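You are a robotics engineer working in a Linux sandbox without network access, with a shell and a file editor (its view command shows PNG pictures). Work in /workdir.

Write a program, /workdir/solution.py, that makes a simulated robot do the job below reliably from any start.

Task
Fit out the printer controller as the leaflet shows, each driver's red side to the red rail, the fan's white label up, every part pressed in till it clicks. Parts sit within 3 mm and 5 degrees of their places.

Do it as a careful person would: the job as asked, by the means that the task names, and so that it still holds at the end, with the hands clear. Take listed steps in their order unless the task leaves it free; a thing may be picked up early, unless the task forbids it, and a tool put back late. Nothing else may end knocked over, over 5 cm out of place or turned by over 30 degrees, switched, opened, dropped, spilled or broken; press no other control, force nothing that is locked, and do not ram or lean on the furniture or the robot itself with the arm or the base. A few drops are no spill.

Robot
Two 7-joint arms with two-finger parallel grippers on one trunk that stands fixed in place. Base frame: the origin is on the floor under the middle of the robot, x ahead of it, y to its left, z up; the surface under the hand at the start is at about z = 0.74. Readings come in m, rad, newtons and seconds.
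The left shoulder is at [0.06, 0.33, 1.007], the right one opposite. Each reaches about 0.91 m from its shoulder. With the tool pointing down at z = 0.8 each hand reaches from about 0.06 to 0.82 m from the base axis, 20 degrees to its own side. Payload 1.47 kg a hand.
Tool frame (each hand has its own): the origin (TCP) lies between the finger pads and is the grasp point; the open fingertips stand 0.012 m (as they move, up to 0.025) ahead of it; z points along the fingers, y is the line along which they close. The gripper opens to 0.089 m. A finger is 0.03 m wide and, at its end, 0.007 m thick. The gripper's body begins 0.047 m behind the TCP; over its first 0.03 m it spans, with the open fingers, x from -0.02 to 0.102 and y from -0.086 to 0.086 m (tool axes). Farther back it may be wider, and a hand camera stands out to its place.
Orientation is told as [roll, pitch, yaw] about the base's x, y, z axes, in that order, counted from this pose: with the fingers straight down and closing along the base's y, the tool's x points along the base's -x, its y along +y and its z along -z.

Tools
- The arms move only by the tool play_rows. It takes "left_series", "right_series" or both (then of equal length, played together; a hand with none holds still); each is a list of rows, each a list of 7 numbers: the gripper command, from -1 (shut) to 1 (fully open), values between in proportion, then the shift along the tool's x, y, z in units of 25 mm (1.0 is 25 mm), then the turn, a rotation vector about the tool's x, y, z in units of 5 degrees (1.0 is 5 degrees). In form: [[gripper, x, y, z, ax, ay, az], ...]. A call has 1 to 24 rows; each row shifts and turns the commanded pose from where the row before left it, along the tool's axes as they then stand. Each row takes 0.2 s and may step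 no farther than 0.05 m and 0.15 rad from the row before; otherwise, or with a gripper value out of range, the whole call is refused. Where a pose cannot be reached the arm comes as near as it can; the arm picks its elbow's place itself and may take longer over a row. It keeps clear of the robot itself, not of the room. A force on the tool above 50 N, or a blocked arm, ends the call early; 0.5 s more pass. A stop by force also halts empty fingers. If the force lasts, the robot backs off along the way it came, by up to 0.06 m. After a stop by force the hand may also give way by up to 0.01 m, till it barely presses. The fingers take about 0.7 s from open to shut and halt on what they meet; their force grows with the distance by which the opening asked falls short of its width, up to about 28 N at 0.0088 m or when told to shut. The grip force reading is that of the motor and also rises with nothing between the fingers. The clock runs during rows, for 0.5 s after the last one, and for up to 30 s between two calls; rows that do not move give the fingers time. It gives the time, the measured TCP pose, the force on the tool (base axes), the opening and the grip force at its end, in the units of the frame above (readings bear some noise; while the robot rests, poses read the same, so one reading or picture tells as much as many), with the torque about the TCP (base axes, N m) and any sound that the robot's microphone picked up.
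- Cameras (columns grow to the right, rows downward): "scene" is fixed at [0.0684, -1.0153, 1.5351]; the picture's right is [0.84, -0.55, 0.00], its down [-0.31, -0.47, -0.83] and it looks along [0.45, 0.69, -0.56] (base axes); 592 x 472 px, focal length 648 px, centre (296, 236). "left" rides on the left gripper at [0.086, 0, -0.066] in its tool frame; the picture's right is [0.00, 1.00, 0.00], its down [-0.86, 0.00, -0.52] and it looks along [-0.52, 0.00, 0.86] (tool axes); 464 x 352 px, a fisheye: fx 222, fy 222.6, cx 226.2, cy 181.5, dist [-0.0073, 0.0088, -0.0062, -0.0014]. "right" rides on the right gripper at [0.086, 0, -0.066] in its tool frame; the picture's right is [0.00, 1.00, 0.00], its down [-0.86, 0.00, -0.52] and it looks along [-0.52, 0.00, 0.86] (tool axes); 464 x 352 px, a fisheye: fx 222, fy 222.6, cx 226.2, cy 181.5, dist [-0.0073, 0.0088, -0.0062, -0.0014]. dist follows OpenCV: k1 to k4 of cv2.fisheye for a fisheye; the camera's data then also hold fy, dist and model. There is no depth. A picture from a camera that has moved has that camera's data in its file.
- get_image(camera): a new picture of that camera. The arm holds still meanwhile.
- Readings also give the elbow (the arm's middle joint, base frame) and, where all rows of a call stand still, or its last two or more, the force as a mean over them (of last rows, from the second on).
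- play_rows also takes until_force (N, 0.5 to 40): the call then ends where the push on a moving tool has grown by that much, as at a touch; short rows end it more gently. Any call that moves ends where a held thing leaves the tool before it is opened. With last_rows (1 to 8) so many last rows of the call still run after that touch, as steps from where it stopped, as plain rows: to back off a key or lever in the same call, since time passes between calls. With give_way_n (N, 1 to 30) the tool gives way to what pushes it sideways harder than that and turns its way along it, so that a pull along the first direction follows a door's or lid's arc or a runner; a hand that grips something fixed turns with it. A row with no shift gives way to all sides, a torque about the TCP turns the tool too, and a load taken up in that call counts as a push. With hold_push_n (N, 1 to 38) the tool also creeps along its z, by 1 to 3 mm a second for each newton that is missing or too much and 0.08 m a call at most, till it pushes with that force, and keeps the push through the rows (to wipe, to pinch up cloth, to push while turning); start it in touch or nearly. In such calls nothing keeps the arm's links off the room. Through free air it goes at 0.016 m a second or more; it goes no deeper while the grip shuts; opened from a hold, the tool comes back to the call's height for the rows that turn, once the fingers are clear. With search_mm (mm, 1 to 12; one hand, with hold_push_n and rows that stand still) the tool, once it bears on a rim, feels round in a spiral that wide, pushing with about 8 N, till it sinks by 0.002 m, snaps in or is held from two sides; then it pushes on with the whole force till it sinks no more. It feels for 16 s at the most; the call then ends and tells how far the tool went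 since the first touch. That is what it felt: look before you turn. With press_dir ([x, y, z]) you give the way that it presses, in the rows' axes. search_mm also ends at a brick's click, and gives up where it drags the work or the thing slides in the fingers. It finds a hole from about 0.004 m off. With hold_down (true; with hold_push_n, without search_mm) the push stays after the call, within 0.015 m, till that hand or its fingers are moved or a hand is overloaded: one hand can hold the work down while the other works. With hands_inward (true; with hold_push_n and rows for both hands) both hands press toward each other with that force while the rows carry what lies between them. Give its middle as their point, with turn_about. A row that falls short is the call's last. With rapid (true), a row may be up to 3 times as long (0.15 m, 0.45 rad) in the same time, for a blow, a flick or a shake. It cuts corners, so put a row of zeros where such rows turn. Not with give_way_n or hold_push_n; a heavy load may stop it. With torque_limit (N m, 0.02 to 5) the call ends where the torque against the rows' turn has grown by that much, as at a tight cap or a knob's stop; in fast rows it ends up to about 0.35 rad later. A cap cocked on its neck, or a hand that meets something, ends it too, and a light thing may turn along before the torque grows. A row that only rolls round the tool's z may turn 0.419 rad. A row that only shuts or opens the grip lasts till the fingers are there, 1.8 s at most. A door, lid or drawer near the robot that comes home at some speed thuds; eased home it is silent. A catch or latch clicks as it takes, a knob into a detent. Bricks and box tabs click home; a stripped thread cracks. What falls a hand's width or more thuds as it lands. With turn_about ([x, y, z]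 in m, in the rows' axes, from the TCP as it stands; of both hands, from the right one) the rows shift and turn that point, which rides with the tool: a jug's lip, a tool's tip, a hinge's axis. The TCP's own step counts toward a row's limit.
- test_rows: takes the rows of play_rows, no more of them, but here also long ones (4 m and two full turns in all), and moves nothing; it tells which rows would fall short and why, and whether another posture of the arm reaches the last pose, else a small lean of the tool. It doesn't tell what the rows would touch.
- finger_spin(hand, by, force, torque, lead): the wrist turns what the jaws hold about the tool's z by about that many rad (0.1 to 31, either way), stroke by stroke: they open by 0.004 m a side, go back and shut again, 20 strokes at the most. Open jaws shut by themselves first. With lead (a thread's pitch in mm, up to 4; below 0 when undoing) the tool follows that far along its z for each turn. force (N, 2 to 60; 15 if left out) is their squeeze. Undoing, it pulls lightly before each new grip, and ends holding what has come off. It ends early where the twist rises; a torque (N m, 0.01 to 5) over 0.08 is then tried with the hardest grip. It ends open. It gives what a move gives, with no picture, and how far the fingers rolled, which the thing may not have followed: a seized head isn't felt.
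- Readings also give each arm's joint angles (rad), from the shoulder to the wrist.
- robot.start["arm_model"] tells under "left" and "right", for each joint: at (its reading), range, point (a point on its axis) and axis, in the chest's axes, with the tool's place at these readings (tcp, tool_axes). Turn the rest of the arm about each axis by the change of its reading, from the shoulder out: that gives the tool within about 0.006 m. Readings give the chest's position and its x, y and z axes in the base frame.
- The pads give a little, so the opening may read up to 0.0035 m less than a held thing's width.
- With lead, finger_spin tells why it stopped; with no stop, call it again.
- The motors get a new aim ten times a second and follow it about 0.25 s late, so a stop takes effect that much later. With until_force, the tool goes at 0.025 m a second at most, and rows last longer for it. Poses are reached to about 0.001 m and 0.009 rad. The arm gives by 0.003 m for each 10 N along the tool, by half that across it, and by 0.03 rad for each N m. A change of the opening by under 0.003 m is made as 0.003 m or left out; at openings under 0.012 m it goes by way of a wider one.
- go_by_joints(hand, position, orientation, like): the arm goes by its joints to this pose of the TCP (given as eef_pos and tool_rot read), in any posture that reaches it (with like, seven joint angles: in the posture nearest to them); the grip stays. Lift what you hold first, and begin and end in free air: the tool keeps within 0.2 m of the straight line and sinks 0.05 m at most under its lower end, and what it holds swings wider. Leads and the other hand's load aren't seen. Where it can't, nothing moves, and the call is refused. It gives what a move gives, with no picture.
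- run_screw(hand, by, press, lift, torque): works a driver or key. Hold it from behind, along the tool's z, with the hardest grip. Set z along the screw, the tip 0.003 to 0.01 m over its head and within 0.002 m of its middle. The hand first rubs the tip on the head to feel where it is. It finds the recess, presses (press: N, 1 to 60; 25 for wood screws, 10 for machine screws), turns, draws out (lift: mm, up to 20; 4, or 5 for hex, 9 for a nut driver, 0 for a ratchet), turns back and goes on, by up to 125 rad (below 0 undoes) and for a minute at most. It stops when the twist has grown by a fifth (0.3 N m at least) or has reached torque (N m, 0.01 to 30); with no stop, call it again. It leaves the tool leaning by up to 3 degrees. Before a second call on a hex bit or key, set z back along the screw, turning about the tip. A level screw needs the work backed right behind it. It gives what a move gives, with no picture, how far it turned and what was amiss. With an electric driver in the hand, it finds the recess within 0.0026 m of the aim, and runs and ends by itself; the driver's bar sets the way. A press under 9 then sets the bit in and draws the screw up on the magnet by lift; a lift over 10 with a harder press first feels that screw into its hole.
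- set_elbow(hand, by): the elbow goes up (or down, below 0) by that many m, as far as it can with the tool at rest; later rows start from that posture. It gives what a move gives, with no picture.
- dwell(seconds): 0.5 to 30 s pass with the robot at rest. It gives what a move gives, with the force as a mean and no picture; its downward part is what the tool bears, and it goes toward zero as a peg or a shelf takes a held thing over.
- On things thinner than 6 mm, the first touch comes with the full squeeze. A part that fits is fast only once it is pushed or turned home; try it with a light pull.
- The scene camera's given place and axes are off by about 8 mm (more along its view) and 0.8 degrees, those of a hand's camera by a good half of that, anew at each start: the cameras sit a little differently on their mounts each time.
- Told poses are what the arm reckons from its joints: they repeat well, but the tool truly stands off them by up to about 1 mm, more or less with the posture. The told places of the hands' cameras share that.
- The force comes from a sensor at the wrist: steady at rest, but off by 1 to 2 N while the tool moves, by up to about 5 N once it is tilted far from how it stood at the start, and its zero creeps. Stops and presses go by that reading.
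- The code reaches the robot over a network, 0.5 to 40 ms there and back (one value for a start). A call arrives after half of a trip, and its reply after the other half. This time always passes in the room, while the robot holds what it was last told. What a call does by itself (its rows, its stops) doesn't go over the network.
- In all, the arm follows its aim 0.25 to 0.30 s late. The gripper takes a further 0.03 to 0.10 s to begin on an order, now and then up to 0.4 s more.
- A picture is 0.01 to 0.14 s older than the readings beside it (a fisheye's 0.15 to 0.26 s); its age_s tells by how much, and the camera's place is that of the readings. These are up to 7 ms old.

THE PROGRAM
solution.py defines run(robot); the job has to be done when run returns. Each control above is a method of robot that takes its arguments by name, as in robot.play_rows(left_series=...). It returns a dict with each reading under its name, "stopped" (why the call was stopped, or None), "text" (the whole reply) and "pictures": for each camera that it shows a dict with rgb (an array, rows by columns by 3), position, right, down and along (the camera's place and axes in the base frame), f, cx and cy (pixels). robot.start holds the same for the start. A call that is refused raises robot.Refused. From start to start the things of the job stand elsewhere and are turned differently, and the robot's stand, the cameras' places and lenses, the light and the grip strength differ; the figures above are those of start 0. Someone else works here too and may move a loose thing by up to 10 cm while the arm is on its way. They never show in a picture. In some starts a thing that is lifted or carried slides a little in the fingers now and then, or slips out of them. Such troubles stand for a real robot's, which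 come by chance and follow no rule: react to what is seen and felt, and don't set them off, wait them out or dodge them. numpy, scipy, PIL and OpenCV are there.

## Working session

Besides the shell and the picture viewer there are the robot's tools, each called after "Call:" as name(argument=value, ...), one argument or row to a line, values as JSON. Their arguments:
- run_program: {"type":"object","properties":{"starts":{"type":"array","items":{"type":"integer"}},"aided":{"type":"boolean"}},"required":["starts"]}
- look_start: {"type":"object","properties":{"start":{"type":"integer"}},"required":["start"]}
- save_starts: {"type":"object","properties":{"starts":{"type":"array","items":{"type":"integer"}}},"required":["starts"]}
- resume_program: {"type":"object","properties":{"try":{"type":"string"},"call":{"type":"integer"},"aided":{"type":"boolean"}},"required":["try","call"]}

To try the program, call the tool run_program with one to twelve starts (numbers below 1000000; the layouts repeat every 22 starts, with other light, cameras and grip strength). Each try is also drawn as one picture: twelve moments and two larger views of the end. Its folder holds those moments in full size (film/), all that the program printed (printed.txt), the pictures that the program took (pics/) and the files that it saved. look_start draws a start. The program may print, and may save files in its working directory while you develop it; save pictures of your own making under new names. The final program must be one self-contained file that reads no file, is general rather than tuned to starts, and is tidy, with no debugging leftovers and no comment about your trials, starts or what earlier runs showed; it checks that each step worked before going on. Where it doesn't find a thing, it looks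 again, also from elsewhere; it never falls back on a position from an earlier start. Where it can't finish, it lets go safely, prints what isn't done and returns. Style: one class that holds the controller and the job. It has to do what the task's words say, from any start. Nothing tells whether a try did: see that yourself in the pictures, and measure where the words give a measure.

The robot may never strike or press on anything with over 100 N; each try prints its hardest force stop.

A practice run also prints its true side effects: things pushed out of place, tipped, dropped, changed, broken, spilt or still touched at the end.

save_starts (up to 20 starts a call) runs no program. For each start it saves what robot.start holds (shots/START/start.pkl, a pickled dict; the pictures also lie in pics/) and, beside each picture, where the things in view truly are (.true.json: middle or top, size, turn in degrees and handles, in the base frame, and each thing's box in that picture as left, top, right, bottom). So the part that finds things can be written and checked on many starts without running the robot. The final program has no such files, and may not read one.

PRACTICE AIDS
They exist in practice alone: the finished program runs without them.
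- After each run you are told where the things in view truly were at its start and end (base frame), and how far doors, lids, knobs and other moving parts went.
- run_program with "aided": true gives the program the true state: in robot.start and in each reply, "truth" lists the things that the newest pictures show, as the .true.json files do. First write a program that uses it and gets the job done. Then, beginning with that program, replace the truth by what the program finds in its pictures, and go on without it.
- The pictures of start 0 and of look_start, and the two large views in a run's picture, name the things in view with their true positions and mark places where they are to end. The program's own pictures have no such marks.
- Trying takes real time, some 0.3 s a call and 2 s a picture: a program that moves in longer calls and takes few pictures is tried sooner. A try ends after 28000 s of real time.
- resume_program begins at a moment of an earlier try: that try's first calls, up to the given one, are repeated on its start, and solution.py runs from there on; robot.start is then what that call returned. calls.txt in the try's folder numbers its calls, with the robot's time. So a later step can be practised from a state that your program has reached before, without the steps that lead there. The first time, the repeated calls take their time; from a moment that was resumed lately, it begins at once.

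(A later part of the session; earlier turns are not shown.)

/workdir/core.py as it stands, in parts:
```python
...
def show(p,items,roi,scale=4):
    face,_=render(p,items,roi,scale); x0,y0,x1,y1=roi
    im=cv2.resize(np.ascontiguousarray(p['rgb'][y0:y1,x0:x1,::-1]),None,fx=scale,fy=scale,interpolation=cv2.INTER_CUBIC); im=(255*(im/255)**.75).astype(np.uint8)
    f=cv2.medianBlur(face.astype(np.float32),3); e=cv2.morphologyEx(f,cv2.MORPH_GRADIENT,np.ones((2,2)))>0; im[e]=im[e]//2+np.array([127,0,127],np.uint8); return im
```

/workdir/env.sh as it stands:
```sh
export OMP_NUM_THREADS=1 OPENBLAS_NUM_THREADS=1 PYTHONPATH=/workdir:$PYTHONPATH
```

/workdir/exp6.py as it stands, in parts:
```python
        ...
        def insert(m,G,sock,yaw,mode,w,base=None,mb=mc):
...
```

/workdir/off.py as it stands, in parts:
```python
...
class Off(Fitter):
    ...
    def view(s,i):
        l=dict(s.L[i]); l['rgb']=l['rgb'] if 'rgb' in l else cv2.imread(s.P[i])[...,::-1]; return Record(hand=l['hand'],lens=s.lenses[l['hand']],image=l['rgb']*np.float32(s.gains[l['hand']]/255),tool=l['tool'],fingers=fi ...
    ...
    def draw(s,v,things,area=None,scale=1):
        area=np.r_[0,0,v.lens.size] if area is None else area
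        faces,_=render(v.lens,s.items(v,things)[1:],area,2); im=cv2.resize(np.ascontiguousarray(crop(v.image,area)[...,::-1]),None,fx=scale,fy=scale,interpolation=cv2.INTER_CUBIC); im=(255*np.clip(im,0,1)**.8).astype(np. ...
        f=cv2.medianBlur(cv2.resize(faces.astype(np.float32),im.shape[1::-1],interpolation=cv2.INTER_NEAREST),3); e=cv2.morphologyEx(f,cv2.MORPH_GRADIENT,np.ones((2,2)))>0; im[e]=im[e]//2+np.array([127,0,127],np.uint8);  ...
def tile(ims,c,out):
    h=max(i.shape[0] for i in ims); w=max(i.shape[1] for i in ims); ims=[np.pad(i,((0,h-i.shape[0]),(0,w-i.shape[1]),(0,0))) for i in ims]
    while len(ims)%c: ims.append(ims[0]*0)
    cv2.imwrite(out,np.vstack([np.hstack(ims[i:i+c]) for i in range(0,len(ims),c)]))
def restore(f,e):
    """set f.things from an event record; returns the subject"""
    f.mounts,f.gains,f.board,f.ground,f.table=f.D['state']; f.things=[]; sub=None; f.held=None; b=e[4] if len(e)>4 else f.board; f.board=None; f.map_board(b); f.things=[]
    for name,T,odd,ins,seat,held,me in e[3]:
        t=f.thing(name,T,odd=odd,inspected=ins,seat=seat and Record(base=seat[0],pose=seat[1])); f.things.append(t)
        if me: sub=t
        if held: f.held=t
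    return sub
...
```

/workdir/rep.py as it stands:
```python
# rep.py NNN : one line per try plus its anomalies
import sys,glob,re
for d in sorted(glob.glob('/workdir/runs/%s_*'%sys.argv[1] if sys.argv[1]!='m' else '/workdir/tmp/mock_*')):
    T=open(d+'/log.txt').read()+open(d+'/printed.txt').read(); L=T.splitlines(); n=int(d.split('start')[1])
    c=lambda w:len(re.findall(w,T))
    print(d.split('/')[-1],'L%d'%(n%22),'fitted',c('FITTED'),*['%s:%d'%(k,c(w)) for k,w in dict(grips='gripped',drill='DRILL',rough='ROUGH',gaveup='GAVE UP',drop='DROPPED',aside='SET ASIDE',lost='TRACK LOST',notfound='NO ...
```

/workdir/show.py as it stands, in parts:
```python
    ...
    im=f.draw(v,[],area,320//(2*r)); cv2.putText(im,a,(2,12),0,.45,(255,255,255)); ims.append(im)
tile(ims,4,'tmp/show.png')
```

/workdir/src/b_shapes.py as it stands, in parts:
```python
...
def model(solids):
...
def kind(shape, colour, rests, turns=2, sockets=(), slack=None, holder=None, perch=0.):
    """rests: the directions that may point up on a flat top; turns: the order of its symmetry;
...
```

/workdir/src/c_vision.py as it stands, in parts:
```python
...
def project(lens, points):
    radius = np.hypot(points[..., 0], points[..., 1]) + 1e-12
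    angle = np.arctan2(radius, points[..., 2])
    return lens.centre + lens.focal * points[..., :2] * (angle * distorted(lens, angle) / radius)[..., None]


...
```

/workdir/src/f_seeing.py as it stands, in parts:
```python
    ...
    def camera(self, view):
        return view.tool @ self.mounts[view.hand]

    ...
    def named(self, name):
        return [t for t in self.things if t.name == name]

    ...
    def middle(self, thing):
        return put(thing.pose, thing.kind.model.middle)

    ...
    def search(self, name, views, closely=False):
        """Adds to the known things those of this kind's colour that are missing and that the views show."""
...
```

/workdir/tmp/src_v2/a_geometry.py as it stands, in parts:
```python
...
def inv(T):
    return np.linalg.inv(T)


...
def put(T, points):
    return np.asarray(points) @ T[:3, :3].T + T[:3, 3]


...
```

Call:
run_program(
  starts=[154,155,156,157,160,162,163,164,165,166,168,172],
  aided=true,
)

```text
start 154: the program ran to its end; ended at 2443 s after 1465 calls; force stops 0; side effects: none; picture: runs/019_start154/film.png
truly, at the start (base frame, m): controller case middle [0.506, -0.087, 0.759], turned -21.0 degrees; driver module middle [0.741, -0.33, 0.76], turned 149.0 degrees; driver module middle [0.482, -0.32, 0.748], turned -62.0 degrees; driver module middle [0.614, -0.224, 0.76], turned 163.0 degrees; driver module middle [0.462, -0.241, 0.748], turned 35.0 degrees; driver module middle [0.563, -0.375, 0.76], turned -169.0 degrees; terminal plug middle [0.653, -0.437, 0.751], turned -6.0 degrees; terminal plug middle [0.751, -0.383, 0.758], turned 13.0 degrees; terminal plug middle [0.764, -0.257, 0.758], turned -57.0 degrees; flat fuse middle [0.578, 0.012, 0.755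], turned 10.0 degrees; flat fuse middle [0.525, 0.09, 0.755], turned -132.0 degrees; wifi module middle [0.554, 0.145, 0.767], turned -90.0 degrees; controller lid middle [0.721, 0.162, 0.774], turned 120.0 degrees; lid fan middle [0.741, -0.061, 0.762], turned -22.0 degrees; microfibre cloth middle [0.658, -0.563, 0.76], its own corners [[0.646, -0.548, 0.741], [0.603, -0.633, 0.741], [0.73, -0.577, 0.741], [0.723, -0.46, 0.741]], 22% lying open; controller kit board middle [0.659, -0.09, 0.75], turned -90.0 degrees
truly, at the end (base frame, m): controller case middle [0.603, -0.086, 0.762], turned -21.0 degrees; driver module middle [0.612, -0.063, 0.775], turned -21.0 degrees; driver module middle [0.564, -0.044, 0.775], turned -21.0 degrees; driver module middle [0.588, -0.054, 0.775], turned -21.0 degrees; driver module middle [0.636, -0.072, 0.776], turned -20.0 degrees; driver module middle [0.661, -0.081, 0.776], turned -22.0 degrees; terminal plug middle [0.537, -0.09, 0.775], turned -21.0 degrees; terminal plug middle [0.563, -0.1, 0.774], turned 159.0 degrees; terminal plug middle [0.588, -0.109, 0.775], turned 159.0 degrees; flat fuse middle [0.616, -0.122, 0.773], turned 159.0 degrees; flat fuse middle [0.647, -0.133, 0.773], turned -21.0 degrees; wifi module middle [0.549, -0.066, 0.77], turned 73.0 degrees; controller lid middle [0.721, 0.162, 0.774], turned 120.0 degrees; lid fan middle [0.741, -0.061, 0.762], turned -22.0 degrees; microfibre cloth middle [0.658, -0.563, 0.76], its own corners [[0.646, -0.548, 0.741], [0.603, -0.633, 0.741], [0.73, -0.577, 0.741], [0.723, -0.46, 0.741]], 22% lying open
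Not fitted: ['wifi module']
calls 1465 pics 227 cpu 507 clock 2443.3 MB 351 real 3715

start 155: the program ran to its end; ended at 3144 s after 1814 calls; force stops 1, the hardest at 50 N; side effects: none; picture: runs/019_start155/film.png
truly, at the start (base frame, m): controller case middle [0.653, 0.019, 0.762], turned -91.0 degrees; driver module middle [0.822, -0.199, 0.76], turned -115.0 degrees; driver module middle [0.517, -0.057, 0.748], turned -133.0 degrees; driver module middle [0.713, -0.284, 0.76], turned -71.0 degrees; driver module middle [0.529, 0.05, 0.748], turned -142.0 degrees; driver module middle [0.812, -0.239, 0.76], turned -104.0 degrees; terminal plug middle [0.699, -0.215, 0.758], turned 99.0 degrees; terminal plug middle [0.719, -0.329, 0.749], turned -133.0 degrees; terminal plug middle [0.782, -0.279, 0.758], turned 63.0 degrees; flat fuse middle [0.612, 0.33, 0.755], turned 132.0 degrees; flat fuse middle [0.59, 0.158, 0.755], turned 4.0 degrees; wifi module middle [0.611, 0.254, 0.767], turned -91.0 degrees; controller lid middle [0.71, 0.294, 0.774], turned -92.0 degrees; lid fan middle [0.81, -0.088, 0.762], turned -21.0 degrees; microfibre cloth middle [0.708, -0.463, 0.76], its own corners [[0.697, -0.448, 0.741], [0.653, -0.532, 0.741], [0.781, -0.476, 0.741], [0.773, -0.359, 0.741]], 22% lying open
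truly, at the end (base frame, m): controller case middle [0.627, 0.02, 0.762], turned -90.0 degrees; driver module middle [0.652, 0.02, 0.775], turned -90.0 degrees; driver module middle [0.653, 0.072, 0.775], turned -90.0 degrees; driver module middle [0.653, 0.046, 0.776], turned -90.0 degrees; driver module middle [0.652, -0.006, 0.776], turned -90.0 degrees; driver module middle [0.652, -0.032, 0.776], turned -91.0 degrees; terminal plug middle [0.601, 0.026, 0.775], turned 90.0 degrees; terminal plug middle [0.601, 0.08, 0.775], turned 90.0 degrees; terminal plug middle [0.601, 0.053, 0.775], turned 90.0 degrees; flat fuse middle [0.585, 0.01, 0.769], turned -32.0 degrees; flat fuse middle [0.63, 0.049, 0.767], turned -90.0 degrees; wifi module middle [0.611, 0.254, 0.767], turned 90.0 degrees; controller lid middle [0.71, 0.294, 0.774], turned -92.0 degrees; lid fan middle [0.81, -0.088, 0.762], turned -21.0 degrees
Not fitted: ['red fuse', 'blue fuse', 'wifi module']
calls 1814 pics 282 cpu 742 clock 3144.1 MB 323 real 4909

start 156: the program ran to its end; ended at 2698 s after 1579 calls; force stops 0; side effects: none; picture: runs/019_start156/film.png
truly, at the start (base frame, m): controller case middle [0.497, -0.057, 0.758], turned 47.0 degrees; driver module middle [0.544, -0.347, 0.76], turned 48.0 degrees; driver module middle [0.524, -0.286, 0.76], turned -110.0 degrees; driver module middle [0.611, -0.259, 0.76], turned 7.0 degrees; driver module middle [0.467, -0.206, 0.748], turned 143.0 degrees; driver module middle [0.742, -0.272, 0.76], turned 114.0 degrees; terminal plug middle [0.659, -0.28, 0.758], turned -116.0 degrees; terminal plug middle [0.687, -0.369, 0.758], turned 127.0 degrees; terminal plug middle [0.732, -0.203, 0.758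], turned -32.0 degrees; flat fuse middle [0.534, 0.225, 0.755], turned -41.0 degrees; flat fuse middle [0.587, 0.083, 0.755], turned 86.0 degrees; wifi module middle [0.561, 0.178, 0.767], turned -91.0 degrees; controller lid middle [0.716, 0.217, 0.774], turned -96.0 degrees; lid fan middle [0.727, -0.156, 0.762], turned -94.0 degrees; controller kit board middle [0.661, -0.059, 0.75], turned -91.0 degrees
truly, at the end (base frame, m): controller case middle [0.596, -0.057, 0.762], turned 49.0 degrees; driver module middle [0.56, -0.061, 0.775], turned 49.0 degrees; driver module middle [0.544, -0.08, 0.776], turned 49.0 degrees; driver module middle [0.577, -0.041, 0.775], turned 50.0 degrees; driver module middle [0.594, -0.021, 0.775], turned 49.0 degrees; driver module middle [0.611, -0.001, 0.776], turned 49.0 degrees; terminal plug middle [0.613, -0.08, 0.774], turned -130.0 degrees; terminal plug middle [0.578, -0.121, 0.774], turned 49.0 degrees; terminal plug middle [0.595, -0.1, 0.774], turned 50.0 degrees; flat fuse middle [0.634, -0.058, 0.773], turned 50.0 degrees; flat fuse middle [0.619, -0.053, 0.765], turned -25.0 degrees; wifi module middle [0.633, -0.02, 0.777], turned -130.0 degrees; controller lid middle [0.716, 0.217, 0.774], turned -96.0 degrees; lid fan middle [0.727, -0.156, 0.762], turned -94.0 degrees; microfibre cloth middle [0.658, -0.513, 0.76], its own corners [[0.646, -0.498, 0.741], [0.603, -0.583, 0.741], [0.73, -0.527, 0.741], [0.723, -0.41, 0.741]], 22% lying open
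Not fitted: ['blue fuse']
calls 1579 pics 238 cpu 608 clock 2698.2 MB 331 real 4359

start 157: the program ran to its end; ended at 2754 s after 1637 calls; force stops 0; side effects: none; picture: runs/019_start157/film.png
truly, at the start (base frame, m): controller case middle [0.443, -0.085, 0.757], turned 12.0 degrees; driver module middle [0.69, -0.237, 0.76], turned 38.0 degrees; driver module middle [0.412, 0.057, 0.748], turned -99.0 degrees; driver module middle [0.554, -0.324, 0.76], turned -165.0 degrees; driver module middle [0.45, -0.185, 0.748], turned -141.0 degrees; driver module middle [0.613, -0.359, 0.76], turned -83.0 degrees; terminal plug middle [0.652, -0.211, 0.758], turned -148.0 degrees; terminal plug middle [0.665, -0.31, 0.758], turned -119.0 degrees; terminal plug middle [0.567, -0.188, 0.758], turned 3.0 degrees; flat fuse middle [0.447, 0.046, 0.743], turned 174.0 degrees; flat fuse middle [0.476, 0.086, 0.755], turned 43.0 degrees; wifi module middle [0.511, 0.187, 0.767], turned -91.0 degrees; controller lid middle [0.642, 0.151, 0.774], turned 149.0 degrees; lid fan middle [0.702, -0.126, 0.762], turned 74.0 degrees; controller kit board middle [0.613, -0.049, 0.75], turned -91.0 degrees
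truly, at the end (base frame, m): controller case middle [0.563, -0.07, 0.762], turned 15.0 degrees; driver module middle [0.532, -0.053, 0.775], turned 14.0 degrees; driver module middle [0.557, -0.046, 0.775], turned 15.0 degrees; driver module middle [0.507, -0.059, 0.775], turned 15.0 degrees; driver module middle [0.607, -0.033, 0.776], turned 15.0 degrees; driver module middle [0.582, -0.04, 0.775], turned 15.0 degrees; terminal plug middle [0.512, -0.112, 0.774], turned -165.0 degrees; flat fuse middle [0.626, -0.084, 0.773], turned 15.0 degrees; wifi module middle [0.614, -0.06, 0.777], turned 15.0 degrees; controller lid middle [0.642, 0.151, 0.774], turned 149.0 degrees; lid fan middle [0.371, 0.24, 0.75], turned -30.0 degrees; microfibre cloth middle [0.608, -0.513, 0.76], its own corners [[0.596, -0.498, 0.741], [0.553, -0.582, 0.741], [0.68, -0.527, 0.741], [0.673, -0.41, 0.741]], 22% lying open
Not fitted: ['red fuse']
calls 1637 pics 248 cpu 554 clock 2754.0 MB 348 real 4296

start 160: the program ran to its end; ended at 2256 s after 1295 calls; force stops 0; side effects: none; picture: runs/019_start160/film.png
truly, at the start (base frame, m): controller case middle [0.43, -0.038, 0.757], turned 157.0 degrees; driver module middle [0.712, -0.24, 0.76], turned -86.0 degrees; driver module middle [0.441, -0.245, 0.748], turned 102.0 degrees; driver module middle [0.742, -0.188, 0.76], turned -14.0 degrees; driver module middle [0.456, 0.077, 0.748], turned -49.0 degrees; driver module middle [0.569, -0.085, 0.76], turned 6.0 degrees; terminal plug middle [0.624, -0.176, 0.758], turned 26.0 degrees; terminal plug middle [0.54, -0.312, 0.758], turned -10.0 degrees; terminal plug middle [0.673, -0.214, 0.758], turned -122.0 degrees; flat fuse middle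 [0.479, 0.245, 0.755], turned -92.0 degrees; flat fuse middle [0.536, 0.299, 0.755], turned -16.0 degrees; wifi module middle [0.505, 0.22, 0.767], turned -90.0 degrees; controller lid middle [0.683, 0.177, 0.774], turned 90.0 degrees; lid fan middle [0.579, -0.016, 0.762], turned 177.0 degrees; controller kit board middle [0.611, -0.015, 0.75], turned -90.0 degrees
truly, at the end (base frame, m): controller case middle [0.366, -0.039, 0.75], turned 158.0 degrees; driver module middle [0.357, -0.062, 0.764], turned 157.0 degrees; driver module middle [0.405, -0.082, 0.764], turned 158.0 degrees; driver module middle [0.381, -0.072, 0.764], turned 157.0 degrees; driver module middle [0.333, -0.052, 0.764], turned 158.0 degrees; driver module middle [0.308, -0.042, 0.764], turned 157.0 degrees; terminal plug middle [0.382, -0.016, 0.763], turned -23.0 degrees; terminal plug middle [0.432, -0.037, 0.763], turned -22.0 degrees; terminal plug middle [0.407, -0.026, 0.763], turned 157.0 degrees; flat fuse middle [0.368, -0.035, 0.753], turned -16.0 degrees; flat fuse middle [0.325, 0.01, 0.761], turned -22.0 degrees; wifi module middle [0.319, -0.016, 0.765], turned 157.0 degrees; controller lid middle [0.683, 0.177, 0.774], turned 90.0 degrees; lid fan middle [0.579, -0.016, 0.762], turned 177.0 degrees; microfibre cloth middle [0.608, -0.513, 0.76], its own corners [[0.596, -0.498, 0.741], [0.553, -0.582, 0.741], [0.68, -0.527, 0.741], [0.673, -0.41, 0.741]], 22% lying open
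Not fitted: ['red fuse']
calls 1295 pics 203 cpu 440 clock 2255.8 MB 313 real 3199

start 162: the program ran to its end; ended at 2635 s after 1514 calls; force stops 0; side effects: none; picture: runs/019_start162/film.png
truly, at the start (base frame, m): controller case middle [0.649, -0.04, 0.762], turned -90.0 degrees; driver module middle [0.733, -0.329, 0.76], turned 7.0 degrees; driver module middle [0.5, -0.212, 0.748], turned -138.0 degrees; driver module middle [0.769, -0.328, 0.76], turned 47.0 degrees; driver module middle [0.545, -0.096, 0.748], turned -88.0 degrees; driver module middle [0.826, -0.236, 0.76], turned 97.0 degrees; terminal plug middle [0.772, -0.185, 0.758], turned 33.0 degrees; terminal plug middle [0.7, -0.279, 0.758], turned -72.0 degrees; terminal plug middle [0.604, -0.325, 0.758], turned 50.0 degrees; flat fuse middle [0.545, -0.13, 0.743], turned -126.0 degrees; flat fuse middle [0.518, 0.097, 0.743], turned -180.0 degrees; wifi module middle [0.604, 0.195, 0.767], turned -90.0 degrees; controller lid middle [0.751, 0.195, 0.774], turned 45.0 degrees; lid fan middle [0.8, -0.112, 0.762], turned 14.0 degrees; controller kit board middle [0.709, -0.04, 0.75], turned -90.0 degrees
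truly, at the end (base frame, m): controller case middle [0.617, -0.018, 0.762], turned -91.0 degrees; driver module middle [0.642, -0.018, 0.775], turned -90.0 degrees; driver module middle [0.642, 0.034, 0.776], turned -91.0 degrees; driver module middle [0.642, 0.008, 0.775], turned -90.0 degrees; driver module middle [0.641, -0.07, 0.776], turned -91.0 degrees; driver module middle [0.641, -0.044, 0.775], turned -91.0 degrees; terminal plug middle [0.59, 0.015, 0.774], turned 90.0 degrees; terminal plug middle [0.59, -0.012, 0.774], turned -91.0 degrees; terminal plug middle [0.59, 0.042, 0.775], turned 90.0 degrees; flat fuse middle [0.587, -0.042, 0.773], turned 90.0 degrees; flat fuse middle [0.602, -0.042, 0.765], turned 89.0 degrees; wifi module middle [0.613, -0.07, 0.778], turned 89.0 degrees; controller lid middle [0.751, 0.195, 0.774], turned 45.0 degrees; lid fan middle [0.8, -0.112, 0.762], turned 14.0 degrees
Not fitted: ['blue fuse']
calls 1514 pics 229 cpu 629 clock 2635.1 MB 334 real 4296

start 163: the program ran to its end; ended at 2659 s after 1554 calls; force stops 0; side effects: none; picture: runs/019_start163/film.png
truly, at the start (base frame, m): controller case middle [0.549, -0.006, 0.762], turned -112.0 degrees; driver module middle [0.652, -0.31, 0.76], turned -62.0 degrees; driver module middle [0.416, -0.149, 0.748], turned -154.0 degrees; driver module middle [0.694, -0.261, 0.76], turned 19.0 degrees; driver module middle [0.43, 0.04, 0.748], turned 13.0 degrees; driver module middle [0.677, -0.16, 0.76], turned 100.0 degrees; terminal plug middle [0.717, -0.149, 0.758], turned 110.0 degrees; terminal plug middle [0.595, -0.146, 0.758], turned -22.0 degrees; terminal plug middle [0.588, -0.217, 0.758], turned -66.0 degrees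; flat fuse middle [0.526, -0.16, 0.755], turned 108.0 degrees; flat fuse middle [0.546, 0.154, 0.755], turned -72.0 degrees; wifi module middle [0.499, 0.245, 0.767], turned -90.0 degrees; controller lid middle [0.661, 0.214, 0.774], turned -167.0 degrees; lid fan middle [0.731, 0.02, 0.762], turned -20.0 degrees; microfibre cloth middle [0.608, -0.463, 0.76], its own corners [[0.597, -0.448, 0.741], [0.553, -0.532, 0.741], [0.681, -0.476, 0.741], [0.673, -0.359, 0.741]], 22% lying open; controller kit board middle [0.606, 0.01, 0.75], turned -90.0 degrees
truly, at the end (base frame, m): controller case middle [0.549, -0.006, 0.762], turned -112.0 degrees; driver module middle [0.572, -0.015, 0.775], turned -113.0 degrees; driver module middle [0.592, 0.033, 0.775], turned -112.0 degrees; driver module middle [0.582, 0.009, 0.775], turned -113.0 degrees; driver module middle [0.562, -0.04, 0.775], turned -113.0 degrees; driver module middle [0.552, -0.064, 0.775], turned -112.0 degrees; terminal plug middle [0.547, 0.06, 0.775], turned 67.0 degrees; terminal plug middle [0.526, 0.01, 0.775], turned 67.0 degrees; terminal plug middle [0.537, 0.035, 0.775], turned -113.0 degrees; flat fuse middle [0.513, -0.017, 0.773], turned 67.0 degrees; flat fuse middle [0.5, -0.048, 0.773], turned 68.0 degrees; wifi module middle [0.539, -0.02, 0.765], turned 20.0 degrees; controller lid middle [0.661, 0.214, 0.774], turned -167.0 degrees; lid fan middle [0.731, 0.02, 0.762], turned -20.0 degrees; microfibre cloth middle [0.608, -0.463, 0.76], its own corners [[0.597, -0.448, 0.741], [0.553, -0.532, 0.741], [0.681, -0.476, 0.741], [0.673, -0.359, 0.741]], 22% lying open
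Not fitted: ['wifi module']
calls 1554 pics 227 cpu 502 clock 2658.8 MB 302 real 4008

start 164: the program ran to its end; ended at 2681 s after 1526 calls; force stops 0; side effects: none; picture: runs/019_start164/film.png
truly, at the start (base frame, m): controller case middle [0.457, -0.023, 0.759], turned -4.0 degrees; driver module middle [0.678, -0.245, 0.76], turned 81.0 degrees; driver module middle [0.429, -0.104, 0.748], turned -76.0 degrees; driver module middle [0.496, -0.327, 0.76], turned -72.0 degrees; driver module middle [0.435, -0.268, 0.748], turned -59.0 degrees; driver module middle [0.602, -0.233, 0.76], turned -70.0 degrees; terminal plug middle [0.669, -0.359, 0.758], turned -71.0 degrees; terminal plug middle [0.706, -0.332, 0.758], turned 136.0 degrees; terminal plug middle [0.624, -0.347, 0.758], turned 139.0 degrees; flat fuse middle [0.51, -0.112, 0.755], turned -19.0 degrees; flat fuse middle [0.44, 0.073, 0.743], turned 123.0 degrees; wifi module middle [0.504, 0.195, 0.767], turned -90.0 degrees; controller lid middle [0.611, 0.184, 0.774], turned 93.0 degrees; lid fan middle [0.722, -0.153, 0.762], turned -29.0 degrees; controller kit board middle [0.609, -0.04, 0.75], turned -90.0 degrees
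truly, at the end (base frame, m): controller case middle [0.552, -0.024, 0.762], turned -2.0 degrees; driver module middle [0.553, 0.001, 0.776], turned -2.0 degrees; driver module middle [0.527, 0.002, 0.775], turned -2.0 degrees; driver module middle [0.501, 0.003, 0.776], turned -3.0 degrees; driver module middle [0.579, 0.0, 0.776], turned -3.0 degrees; driver module middle [0.605, -0.001, 0.776], turned -2.0 degrees; terminal plug middle [0.491, -0.049, 0.774], turned 178.0 degrees; terminal plug middle [0.518, -0.05, 0.774], turned -2.0 degrees; flat fuse middle [0.575, -0.054, 0.773], turned 177.0 degrees; flat fuse middle [0.567, -0.068, 0.766], turned 178.0 degrees; wifi module middle [0.604, -0.029, 0.777], turned -2.0 degrees; controller lid middle [0.611, 0.184, 0.774], turned 93.0 degrees; lid fan middle [0.722, -0.153, 0.762], turned -29.0 degrees; microfibre cloth middle [0.608, -0.513, 0.76], its own corners [[0.596, -0.498, 0.741], [0.553, -0.582, 0.741], [0.68, -0.527, 0.741], [0.673, -0.41, 0.741]], 22% lying open
Not fitted: ['blue fuse']
calls 1526 pics 235 cpu 632 clock 2680.7 MB 335 real 4359

start 165: the program ran to its end; ended at 3508 s after 2152 calls; force stops 0; side effects: none; picture: runs/019_start165/film.png
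truly, at the start (base frame, m): controller case middle [0.699, 0.06, 0.762], turned -90.0 degrees; driver module middle [0.719, 0.174, 0.76], turned 9.0 degrees; driver module middle [0.589, -0.071, 0.748], turned -124.0 degrees; driver module middle [0.779, -0.228, 0.76], turned 116.0 degrees; driver module middle [0.586, 0.122, 0.748], turned 101.0 degrees; driver module middle [0.728, -0.164, 0.76], turned -174.0 degrees; terminal plug middle [0.758, -0.266, 0.758], turned -13.0 degrees; terminal plug middle [0.742, -0.214, 0.758], turned -84.0 degrees; terminal plug middle [0.837, -0.199, 0.758], turned 103.0 degrees; flat fuse middle [0.59, 0.2, 0.743], turned 12.0 degrees; flat fuse middle [0.608, -0.023, 0.743], turned -170.0 degrees; wifi module middle [0.654, 0.295, 0.767], turned -90.0 degrees; controller lid middle [0.768, 0.3, 0.774], turned -45.0 degrees; lid fan middle [0.83, -0.053, 0.762], turned -41.0 degrees; microfibre cloth middle [0.758, -0.413, 0.76], its own corners [[0.747, -0.398, 0.741], [0.703, -0.483, 0.741], [0.83, -0.427, 0.741], [0.823, -0.31, 0.741]], 22% lying open
truly, at the end (base frame, m): controller case middle [0.544, 0.073, 0.75], turned -91.0 degrees; driver module middle [0.569, 0.047, 0.764], turned -91.0 degrees; driver module middle [0.569, 0.021, 0.764], turned -90.0 degrees; terminal plug middle [0.518, 0.133, 0.763], turned 89.0 degrees; flat fuse middle [0.515, 0.049, 0.761], turned -91.0 degrees; flat fuse middle [0.609, 0.009, 0.743], turned 87.0 degrees; wifi module middle [0.541, 0.021, 0.765], turned -91.0 degrees; controller lid middle [0.768, 0.3, 0.774], turned -45.0 degrees; lid fan middle [0.83, -0.053, 0.762], turned -41.0 degrees
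Not fitted: ['blue fuse']
calls 2152 pics 316 cpu 561 clock 3507.5 MB 352 real 4655

start 166: the program ran to its end; ended at 2792 s after 1626 calls; force stops 1, the hardest at 50 N; side effects: none; picture: runs/019_start166/film.png
truly, at the start (base frame, m): controller case middle [0.584, 0.001, 0.762], turned 5.0 degrees; driver module middle [0.657, -0.338, 0.748], turned -92.0 degrees; driver module middle [0.52, -0.108, 0.76], turned -115.0 degrees; driver module middle [0.747, -0.261, 0.76], turned -32.0 degrees; driver module middle [0.492, -0.178, 0.748], turned 40.0 degrees; driver module middle [0.542, -0.293, 0.76], turned -59.0 degrees; terminal plug middle [0.78, -0.212, 0.758], turned -46.0 degrees; terminal plug middle [0.659, -0.187, 0.758], turned 115.0 degrees; terminal plug middle [0.732, -0.194, 0.758], turned 14.0 degrees; flat fuse middle [0.574, 0.148, 0.755], turned 85.0 degrees; flat fuse middle [0.463, -0.025, 0.743], turned -159.0 degrees; wifi module middle [0.554, 0.245, 0.767], turned -90.0 degrees; controller lid middle [0.708, 0.19, 0.774], turned 87.0 degrees; lid fan middle [0.715, -0.025, 0.762], turned 105.0 degrees; controller kit board middle [0.659, 0.01, 0.75], turned -90.0 degrees
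truly, at the end (base frame, m): controller case middle [0.6, 0.015, 0.762], turned 5.0 degrees; driver module middle [0.547, 0.035, 0.775], turned 5.0 degrees; driver module middle [0.573, 0.038, 0.776], turned 5.0 degrees; driver module middle [0.598, 0.04, 0.775], turned 5.0 degrees; driver module middle [0.65, 0.044, 0.776], turned 5.0 degrees; driver module middle [0.624, 0.042, 0.776], turned 5.0 degrees; terminal plug middle [0.57, -0.015, 0.774], turned -175.0 degrees; terminal plug middle [0.597, -0.013, 0.774], turned -175.0 degrees; terminal plug middle [0.543, -0.017, 0.775], turned 5.0 degrees; flat fuse middle [0.617, 0.015, 0.765], turned 90.0 degrees; flat fuse middle [0.66, -0.009, 0.773], turned -175.0 degrees; wifi module middle [0.652, 0.016, 0.777], turned 5.0 degrees; controller lid middle [0.708, 0.19, 0.774], turned 87.0 degrees; lid fan middle [0.715, -0.025, 0.762], turned 105.0 degrees
Not fitted: ['red fuse']
calls 1626 pics 245 cpu 555 clock 2791.8 MB 311 real 4236

start 168: the program ran to its end; ended at 2698 s after 1496 calls; force stops 0; side effects: none; picture: runs/019_start168/film.png
truly, at the start (base frame, m): controller case middle [0.53, -0.034, 0.76], turned -8.0 degrees; driver module middle [0.788, -0.258, 0.76], turned -46.0 degrees; driver module middle [0.535, -0.184, 0.76], turned -98.0 degrees; driver module middle [0.695, -0.315, 0.76], turned -139.0 degrees; driver module middle [0.49, -0.206, 0.748], turned 25.0 degrees; driver module middle [0.754, -0.182, 0.76], turned 156.0 degrees; terminal plug middle [0.632, -0.201, 0.758], turned -132.0 degrees; terminal plug middle [0.561, -0.32, 0.758], turned 33.0 degrees; terminal plug middle [0.73, -0.243, 0.758], turned 64.0 degrees; flat fuse middle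 [0.55, -0.136, 0.755], turned -41.0 degrees; flat fuse middle [0.558, 0.064, 0.755], turned 7.0 degrees; wifi module middle [0.562, 0.212, 0.767], turned -90.0 degrees; controller lid middle [0.702, 0.186, 0.774], turned 119.0 degrees; lid fan middle [0.729, -0.093, 0.762], turned 129.0 degrees; controller kit board middle [0.669, -0.022, 0.75], turned -90.0 degrees
truly, at the end (base frame, m): controller case middle [0.426, -0.035, 0.75], turned -7.0 degrees; driver module middle [0.403, -0.007, 0.764], turned -6.0 degrees; driver module middle [0.429, -0.01, 0.763], turned -6.0 degrees; driver module middle [0.377, -0.004, 0.764], turned -7.0 degrees; driver module middle [0.455, -0.013, 0.764], turned -7.0 degrees; driver module middle [0.481, -0.016, 0.763], turned -7.0 degrees; terminal plug middle [0.39, -0.058, 0.763], turned 173.0 degrees; terminal plug middle [0.363, -0.055, 0.763], turned -7.0 degrees; terminal plug middle [0.417, -0.061, 0.763], turned -7.0 degrees; flat fuse middle [0.447, -0.067, 0.761], turned -7.0 degrees; flat fuse middle [0.413, -0.035, 0.753], turned -18.0 degrees; wifi module middle [0.477, -0.044, 0.765], turned 173.0 degrees; controller lid middle [0.702, 0.186, 0.774], turned 119.0 degrees; lid fan middle [0.729, -0.093, 0.762], turned 129.0 degrees; microfibre cloth middle [0.658, -0.513, 0.76], its own corners [[0.646, -0.498, 0.741], [0.603, -0.583, 0.741], [0.73, -0.527, 0.741], [0.723, -0.41, 0.741]], 22% lying open
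Not fitted: ['blue fuse']
calls 1496 pics 238 cpu 643 clock 2698.2 MB 385 real 4276

start 172: the program ran to its end; ended at 3583 s after 2245 calls; force stops 0; side effects: none; picture: runs/019_start172/film.png
truly, at the start (base frame, m): controller case middle [0.699, -0.14, 0.762], turned -90.0 degrees; driver module middle [0.866, -0.299, 0.76], turned -102.0 degrees; driver module middle [0.59, -0.258, 0.748], turned 127.0 degrees; driver module middle [0.765, -0.34, 0.76], turned 103.0 degrees; driver module middle [0.591, -0.156, 0.748], turned 52.0 degrees; driver module middle [0.715, -0.033, 0.76], turned 176.0 degrees; terminal plug middle [0.71, -0.46, 0.758], turned 135.0 degrees; terminal plug middle [0.834, -0.419, 0.758], turned -5.0 degrees; terminal plug middle [0.661, -0.392, 0.758], turned -85.0 degrees; flat fuse middle [0.569, -0.029, 0.743], turned -153.0 degrees; flat fuse middle [0.605, -0.112, 0.743], turned 24.0 degrees; wifi module middle [0.654, 0.095, 0.767], turned -90.0 degrees; controller lid middle [0.744, 0.101, 0.774], turned -104.0 degrees; lid fan middle [0.833, -0.225, 0.762], turned 163.0 degrees; controller kit board middle [0.759, -0.14, 0.75], turned -90.0 degrees
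truly, at the end (base frame, m): controller case middle [0.543, -0.098, 0.75], turned -96.0 degrees; controller lid middle [0.544, -0.092, 0.778], turned 84.0 degrees; lid fan middle [0.544, -0.092, 0.799], turned 174.0 degrees
Not fitted: ['lid']
calls 2245 pics 346 cpu 542 clock 3582.9 MB 379 real 4974
```

```bash
cd /workdir; . ./env.sh; python rep.py 019 | cut -c1-210; cat > drill.py <<'EOF'
# drill.py NNN : one line per drop with what followed until the job ended
import sys,glob,re
for d in sorted(glob.glob('/workdir/runs/%s_*'%sys.argv[1])):
    cur=None
    for l in open(d+'/log.txt'):
        w=l.split(None,1)[1].strip() if l.startswith('[') else ''
        if w.startswith('DROPPED'):
            if cur is None: cur='%s %s %s:'%(d[-3:],l.split()[0],w[8:])
            else: cur+=' DROP'
        elif cur:
            if w.startswith('inspect') and 'case' not in w[:13]:
                m=re.search(r't(\d+) s\S+ TRUE\[(.*?)\] t(\d+)',w); cur+=' ?' if not m else ' i%s%.0f'%('o'*('(odd)' in w),sum(float(x)**2 for x in m[2].split())**.5)
            elif w.startswith('plan'): cur+=' N' if 'NONE' in w else ' R' if 'ROUGH' in w else ''
            elif w.startswith('gripped'): cur+=' g(%.0f/%.0f)'%tuple(map(float,re.findall(r'[\d.]+',w)))
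            elif w.startswith('TRACK LOST'): cur+=' L'
            elif w.startswith('OVERVIEW'): cur+=' O'
            elif w.startswith('SET ASIDE'): cur+=' A'
            elif w.startswith(('FITTED','GAVE UP')): print('OK  ' if w[0]=='F' else 'FAIL',re.sub(r'( N)+',' N',cur)[:170]); cur=None
EOF
python drill.py 019
```

```text
019_start154 L0 fitted 10 grips:36 drill:6 rough:4 gaveup:1 drop:6 aside:7 lost:1 notfound:1 none:12 over:3 refused:2 case:1 | calls 1465 pics 227 cpu 507 clock 2443.3 MB 351 real 3715 | Not fitted: ['wifi modu
019_start155 L1 fitted 8 grips:48 drill:5 rough:6 gaveup:3 drop:7 aside:11 notfound:2 none:17 over:2 refused:3 tfail:2 stop:6 case:1 | calls 1814 pics 282 cpu 742 clock 3144.1 MB 323 real 4909 | Not fitted: ['r
019_start156 L2 fitted 10 grips:42 drill:6 gaveup:1 drop:6 aside:8 notfound:1 none:10 over:3 refused:4 case:2 | calls 1579 pics 238 cpu 608 clock 2698.2 MB 331 real 4359 | Not fitted: ['blue fuse']
019_start157 L3 fitted 10 grips:42 drill:5 rough:15 gaveup:1 drop:5 aside:7 lost:1 notfound:3 none:1 over:3 refused:2 stop:5 case:1 | calls 1637 pics 248 cpu 554 clock 2754.0 MB 348 real 4296 | Not fitted: ['re
019_start160 L6 fitted 10 grips:35 drill:5 gaveup:1 drop:5 aside:6 none:11 over:2 refused:1 case:1 | calls 1295 pics 203 cpu 440 clock 2255.8 MB 313 real 3199 | Not fitted: ['red fuse']
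019_start162 L8 fitted 10 grips:41 drill:5 rough:2 gaveup:1 drop:7 aside:8 none:11 over:2 refused:1 tfail:2 stop:2 case:1 | calls 1514 pics 229 cpu 629 clock 2635.1 MB 334 real 4296 | Not fitted: ['blue fuse']
019_start163 L9 fitted 10 grips:46 drill:8 gaveup:1 drop:8 aside:8 none:12 over:1 refused:1 | calls 1554 pics 227 cpu 502 clock 2658.8 MB 302 real 4008 | Not fitted: ['wifi module']
019_start164 L10 fitted 10 grips:42 drill:8 rough:2 gaveup:1 drop:9 aside:10 none:10 over:2 tfail:1 stop:1 case:1 | calls 1526 pics 235 cpu 632 clock 2680.7 MB 335 real 4359 | Not fitted: ['blue fuse']
019_start165 L11 fitted 10 grips:58 drill:7 rough:8 gaveup:1 drop:7 aside:11 lost:1 notfound:2 none:9 over:7 refused:5 stop:2 case:6 | calls 2152 pics 316 cpu 561 clock 3507.5 MB 352 real 4655 | Not fitted: ['b
019_start166 L12 fitted 10 grips:43 drill:8 rough:8 gaveup:1 drop:8 aside:9 notfound:2 none:10 over:2 refused:1 stop:1 case:1 | calls 1626 pics 245 cpu 555 clock 2791.8 MB 311 real 4236 | Not fitted: ['red fuse
019_start168 L14 fitted 10 grips:38 drill:7 gaveup:1 drop:9 aside:9 notfound:4 none:11 over:3 refused:1 tfail:2 stop:2 case:1 | calls 1496 pics 238 cpu 643 clock 2698.2 MB 385 real 4276 | Not fitted: ['blue fus
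019_start172 L18 fitted 12 grips:59 drill:6 rough:16 gaveup:1 drop:6 aside:19 lost:4 notfound:12 over:9 refused:1 stop:1 noclick:1 case:3 | calls 2245 pics 346 cpu 542 clock 3582.9 MB 379 real 4974 | Not fitted
OK   154 [209/34] blue driver: io1 i1 g(21/21) g(14/14) g(14/14)
OK   154 [415/60] yellow driver: i1 i1 g(14/14)
OK   154 [823/116] plug: io1 io1 g(13/13) g(13/13)
OK   154 [974/135] red fuse: i1 g(19/19) g(6/5)
OK   154 [1095/151] blue fuse: io2 io1 R R R R g(19/20) A i1 g(19/19) g(5/5)
FAIL 154 [1244/173] wifi module: io1 io1 N io1 io1 N io1 io1 N io1 io1 N io1 io1 N io1 io1 N io1 io1 N io1 io1 N io1 io1 N io1 io1 N io1 io1 N io1 io1 N io1 io1
OK   155 [104/19] blue driver: i1 g(17/16) g(17/16) i0 g(14/14)
OK   155 [433/63] yellow driver: i2 i2 g(14/14) A g(14/14)
FAIL 155 [904/120] red fuse: i4 io2 R R g(2/8) io0 io1 N io1 io1 N io1 io1 N io1 io1 R R g(0/12) io1 io1 N io1 io1 N io1 io1 N io1 io0 N io1 io1 N i4 io0
FAIL 155 [1214/179] blue fuse: io1 io1 N io1 io2 N io2 io1 N io1 io1 N io1 io1 N io1 io1 N io2 io1 N io2 io1 N io1 io1 N io1 io1
FAIL 155 [1406/224] wifi module: io1 io1 g(25/24) g(25/24) i1 g(5/5) i1 g(5/5) A i1 g(25/24) i1 g(6/5) A DROP io1 io1 R R g(6/6) A i1 g(6/5) A i1 g(25/24) i2 g(5/5) A DROP ? i
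OK   156 [257/44] blue driver: i2 i2 g(14/14)
OK   156 [547/82] plug: i1 i0 g(23/23) g(13/13) i1 g(13/13)
OK   156 [756/108] plug: io1 io1 g(23/23) g(18/17) g(13/13)
OK   156 [900/127] red fuse: ? i1 i1 g(19/19) g(5/5) i1 g(6/5) A i2 g(19/19) g(19/19) g(6/5) A i1 g(19/19) i0 g(6/5)
FAIL 156 [1228/170] blue fuse: i1 i1 N i1 i1 N i1 i1 N i1 i1 N i1 i1 N i1 i1 N i1 i1 N i1 i1 N i1 i1 N i1 i1 N i1 i1
OK   156 [1438/219] wifi module: i1 g(25/24) io0 io1 g(6/5) i1 g(6/5) g(6/5)
OK   157 [430/60] yellow driver: ? ? ? O i1 i1 g(17/16) i1 g(14/14)
OK   157 [726/105] plug: i1 g(13/13) i1 g(13/13)
FAIL 157 [961/140] red fuse: io1 io1 N i0 g(40/40) io1 io1 R R g(22/20) io2 io2 R R R g(22/18) io7 io2 R R R g(22/18) io3 io3 R R R g(22/20) io4 io4 R R g(22/20) io1 io1
OK   157 [1275/193] blue fuse: i1 i1 i2 i2 i2 i3 i0 i0 g(6/5) A i1 g(19/19) g(19/19) i1 g(6/5)
OK   157 [1527/231] wifi module: io1 io1 R R g(25/24) A i0 g(25/24) i0 g(5/5)
OK   160 [373/54] yellow driver: io1 io0 g(23/22) g(14/14) g(14/14)
OK   160 [638/88] plug: i1 i1 g(13/13) g(13/13) g(13/13)
FAIL 160 [832/114] red fuse: i1 i1 N i1 i1 N i1 i1 N i1 i1 N i1 i1 N i1 i1 N i1 i1 N i1 i1 N i1 i1 N i1 i1 N i1 i1 N i1 i1
OK   160 [1091/173] blue fuse: io1 io1 g(19/19) g(19/19) g(6/5)
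OK   160 [1210/190] wifi module: i1 i1 g(25/24) i0 g(6/5)
OK   162 [229/37] blue driver: i1 g(14/14)
OK   162 [497/69] yellow driver: i2 i2 g(17/16) g(14/14)
OK   162 [642/87] plug: i4 i2 i6 io9 g(18/17) i1 g(13/13)
OK   162 [819/111] plug: i1 g(13/13)
OK   162 [968/131] red fuse: io4 io3 g(19/19) g(19/19) g(6/5)
FAIL 162 [1116/152] blue fuse: i1 i1 N i1 i1 N i1 i1 N i1 i1 N i1 i1 N i1 i1 N i1 i1 N i1 i1 N i1 i1 N i1 i1 N i1 i1 N i1 i1
OK   162 [1334/203] wifi module: io1 io1 g(25/24) i1 g(25/24) io1 io0 R R g(25/24) A i0 g(25/24) i0 g(5/5)
OK   163 [183/27] blue driver: io1 io1 g(21/21) g(14/14) g(14/14)
OK   163 [348/47] blue driver: io0 io0 g(21/21) g(14/14) g(14/14)
OK   163 [492/65] yellow driver: i2 io1 g(21/21) g(14/14) g(14/14)
OK   163 [715/92] plug: io1 io1 g(23/23) g(18/17) g(13/13)
OK   163 [862/110] plug: i0 i0 g(13/13) g(13/13) g(13/13)
OK   163 [1090/140] red fuse: i1 g(19/19) g(19/19) g(5/5)
OK   163 [1222/158] blue fuse: io1 io1 g(20/19) g(6/5) g(6/5)
FAIL 163 [1334/173] wifi module: i1 i1 N i1 i1 N i1 i1 N i1 i1 N i1 i1 N i1 i1 N i1 i1 N i1 i1 N i1 i1 N i1 i1 N i1 i1 N i1 i1 N i1 i1
OK   164 [332/51] yellow driver: io1 io1 g(14/14) g(14/14)
OK   164 [447/67] yellow driver: i1 g(14/14)
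OK   164 [508/77] plug: i1 g(14/14) i0 g(18/17) i1 g(13/13) A DROP io1 io1 g(14/14) g(18/17) g(13/13)
OK   164 [765/108] plug: i1 i1 g(18/17) g(13/13)
OK   164 [891/125] plug: io1 io1 g(23/23) i1 g(13/13) i1 g(13/13)
OK   164 [1053/148] red fuse: io1 io2 g(19/19) g(19/19) g(6/5)
FAIL 164 [1213/170] blue fuse: io1 io0 N io1 io0 N io1 io0 N io1 io0 N io0 io0 N io1 io0 N io0 io0 N io1 io0 N io1 io0 N io1 io0 N io1 io0
OK   164 [1422/219] wifi module: io1 io1 R R g(6/16) A i1 g(6/5) g(5/5)
OK   165 [463/73] blue driver: i1 i1 g(17/16) L ? O i0 g(14/14)
OK   165 [641/101] yellow driver: io1 io1 g(23/22) g(14/14) g(14/14) A g(14/14)
OK   165 [1039/149] plug: i1 g(18/17) g(18/17) g(13/13)
OK   165 [1172/165] plug: io1 io0 g(14/14) g(13/8) i1 g(8/8) i1 g(13/13) i2 g(13/13)
OK   165 [1447/200] red fuse: io0 io0 R R g(0/8) io0 io0 R R g(20/18) io2 io2 R R g(20/18) A i2 g(19/19) i6 g(19/19) A O i1 g(5/5) g(5/5) g(5/5)
FAIL 165 [1901/268] blue fuse: i1 N i1 N i1 N i1 N i0 N i0 N i0 N i0 N i0 N i0
OK   165 [2003/293] wifi module: i1 i1 g(25/24) io1 io0 R R g(25/26) A i1 g(25/24) i0 g(5/5)
OK   166 [197/33] blue driver: i1 i1 g(17/16) g(14/14)
OK   166 [423/60] yellow driver: ? io1 io0 g(23/22) g(17/16) i0 g(14/14)
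OK   166 [603/83] yellow driver: io0 io0 g(11/11) g(14/14)
OK   166 [789/107] plug: i2 io1 g(18/17) g(13/13)
OK   166 [929/125] plug: io0 io0 g(18/17) g(13/13)
FAIL 166 [1076/146] red fuse: i0 i1 N i1 i0 N i1 i0 N i1 i0 N i1 i1 N i1 i0 N i1 i1 N i1 i0 N i1 i1 N i1 i1 N i1 i0
OK   166 [1315/198] blue fuse: i1 g(19/19) g(19/19) g(6/5)
OK   166 [1425/213] wifi module: ? io1 R R io1 io1 R R io1 io1 R R io2 io2 R R g(2/10) A i1 g(25/24) i1 g(5/5)
OK   168 [154/27] blue driver: i1 i1 g(14/14) g(14/14)
OK   168 [414/60] yellow driver: i1 i2 g(11/11) g(14/14)
OK   168 [532/76] yellow driver: i1 g(21/21) i0 g(14/14)
OK   168 [709/101] plug: i1 g(18/17) i1 g(13/13)
OK   168 [806/114] plug: i2 g(18/17) g(18/17) g(13/13)
OK   168 [943/131] red fuse: i2 io1 g(6/5) g(5/5) A DROP i1 g(5/5) i1 g(5/5)
FAIL 168 [1119/157] blue fuse: i2 i2 N i1 i1 N i1 i1 N i1 i1 N i1 i1 N i1 i1 N i1 i1 N i1 i1 N i1 i1 N i1 i1 N i1 i1 N i1 i1
OK   168 [1347/210] wifi module: io39 ? ? ? ? O i2 g(25/24) g(6/5)
OK   172 [546/76] plug: io1 io1 g(18/17) g(18/17) g(13/13)
OK   172 [704/96] plug: io2 io2 R R g(13/24) A i1 g(13/13) i1 g(13/13)
OK   172 [863/118] red fuse: i1 R R g(20/18) A g(6/5) i2 g(6/5)
OK   172 [1037/141] blue fuse: io1 io1 g(19/19) g(19/19) g(6/5)
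OK   172 [1271/180] wifi module: ? ? io38 io61 g(0/20) io67 ? O ? io70 ? io45 io46 g(0/2) io47 ? O ? io79 ? io4 io4 g(0/2) io7 io2 g(0/2) io5 io3 R R R R R R io7 io3 R R R R g
FAIL 172 [1782/276] lid: L L L L i17 i15 O O O
```

```bash
cd /workdir; . ./env.sh; cat > tmp/t.py <<'EOF'
import sys; sys.path.insert(0,'/workdir')
from off import *
ims=[]; S={}
for n,pic in ((154,185),(155,135),(155,190),(156,180),(157,160),(160,125),(162,165),(163,185),(164,180),(166,156),(168,168),(165,272)):
    f=Off('runs/019_start%d/log.pkl'%n); f.note=lambda *a:None
    e=[e for e in f.D['ev'] if e[0]=='plan' and e[2]>=pic][0]; t=restore(f,e); c=f.named('case')[0]; L=inv(c.pose)@t.pose
    print(n,e[2],t.name,put(L,t.kind.model.middle)*1e3,'x',L[:3,0],'z',L[:3,2])
    v=f.view(e[2]-1); p=project(v.lens,put(inv(f.camera(v)),f.middle(t))).astype(int); p=np.clip(p,53,v.lens.size-54); im=f.draw(v,[t],np.r_[p-53,p+53],3); cv2.putText(im,str(n),(2,12),0,.45,(255,255,255)); ims.append(im)
tile(ims,4,'tmp/show.png')
EOF
python tmp/t.py
```

```text
154 187 wifi module [-57.94  -0.71   6.98] x [-0.05  0.93 -0.36] z [-1.   -0.03  0.04]
155 135 red fuse [ 10.45 -42.65   6.74] x [-0.45 -0.73  0.52] z [-0.82  0.57  0.08]
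155 193 blue fuse [-29.02   1.2    5.81] x [0.99 0.1  0.03] z [-0.08  0.95 -0.3 ]
156 180 blue fuse [ 18.1  -13.87   2.78] x [-0.3   0.95  0.01] z [ 0.95  0.3  -0.  ]
157 160 red fuse [ 71.84 -43.28   4.38] x [-1.   -0.02 -0.01] z [-0.02  0.81  0.59]
160 125 red fuse [ 0.03 -4.61  2.97] x [ 0.99  0.12 -0.01] z [ 0.12 -0.99 -0.  ]
162 166 blue fuse [ 24.25 -14.23   2.44] x [-1.    0.01  0.  ] z [0.01 1.   0.  ]
163 187 wifi module [17.13 -4.08  2.59] x [ 0.67 -0.74 -0.  ] z [-0.74 -0.67 -0.  ]
164 180 blue fuse [ 16.96 -42.63   3.92] x [ 1.    0.   -0.01] z [0.01 0.8  0.6 ]
166 156 red fuse [16.06 -1.85  2.72] x [-0.08 -1.   -0.  ] z [-1.    0.08  0.01]
168 171 blue fuse [-13.22  -1.33   3.06] x [-0.98  0.2  -0.  ] z [ 0.2   0.98 -0.  ]
165 272 blue fuse [63.64 64.53 -8.58] x [-1.    0.02 -0.  ] z [ 0.02  1.   -0.01]
```

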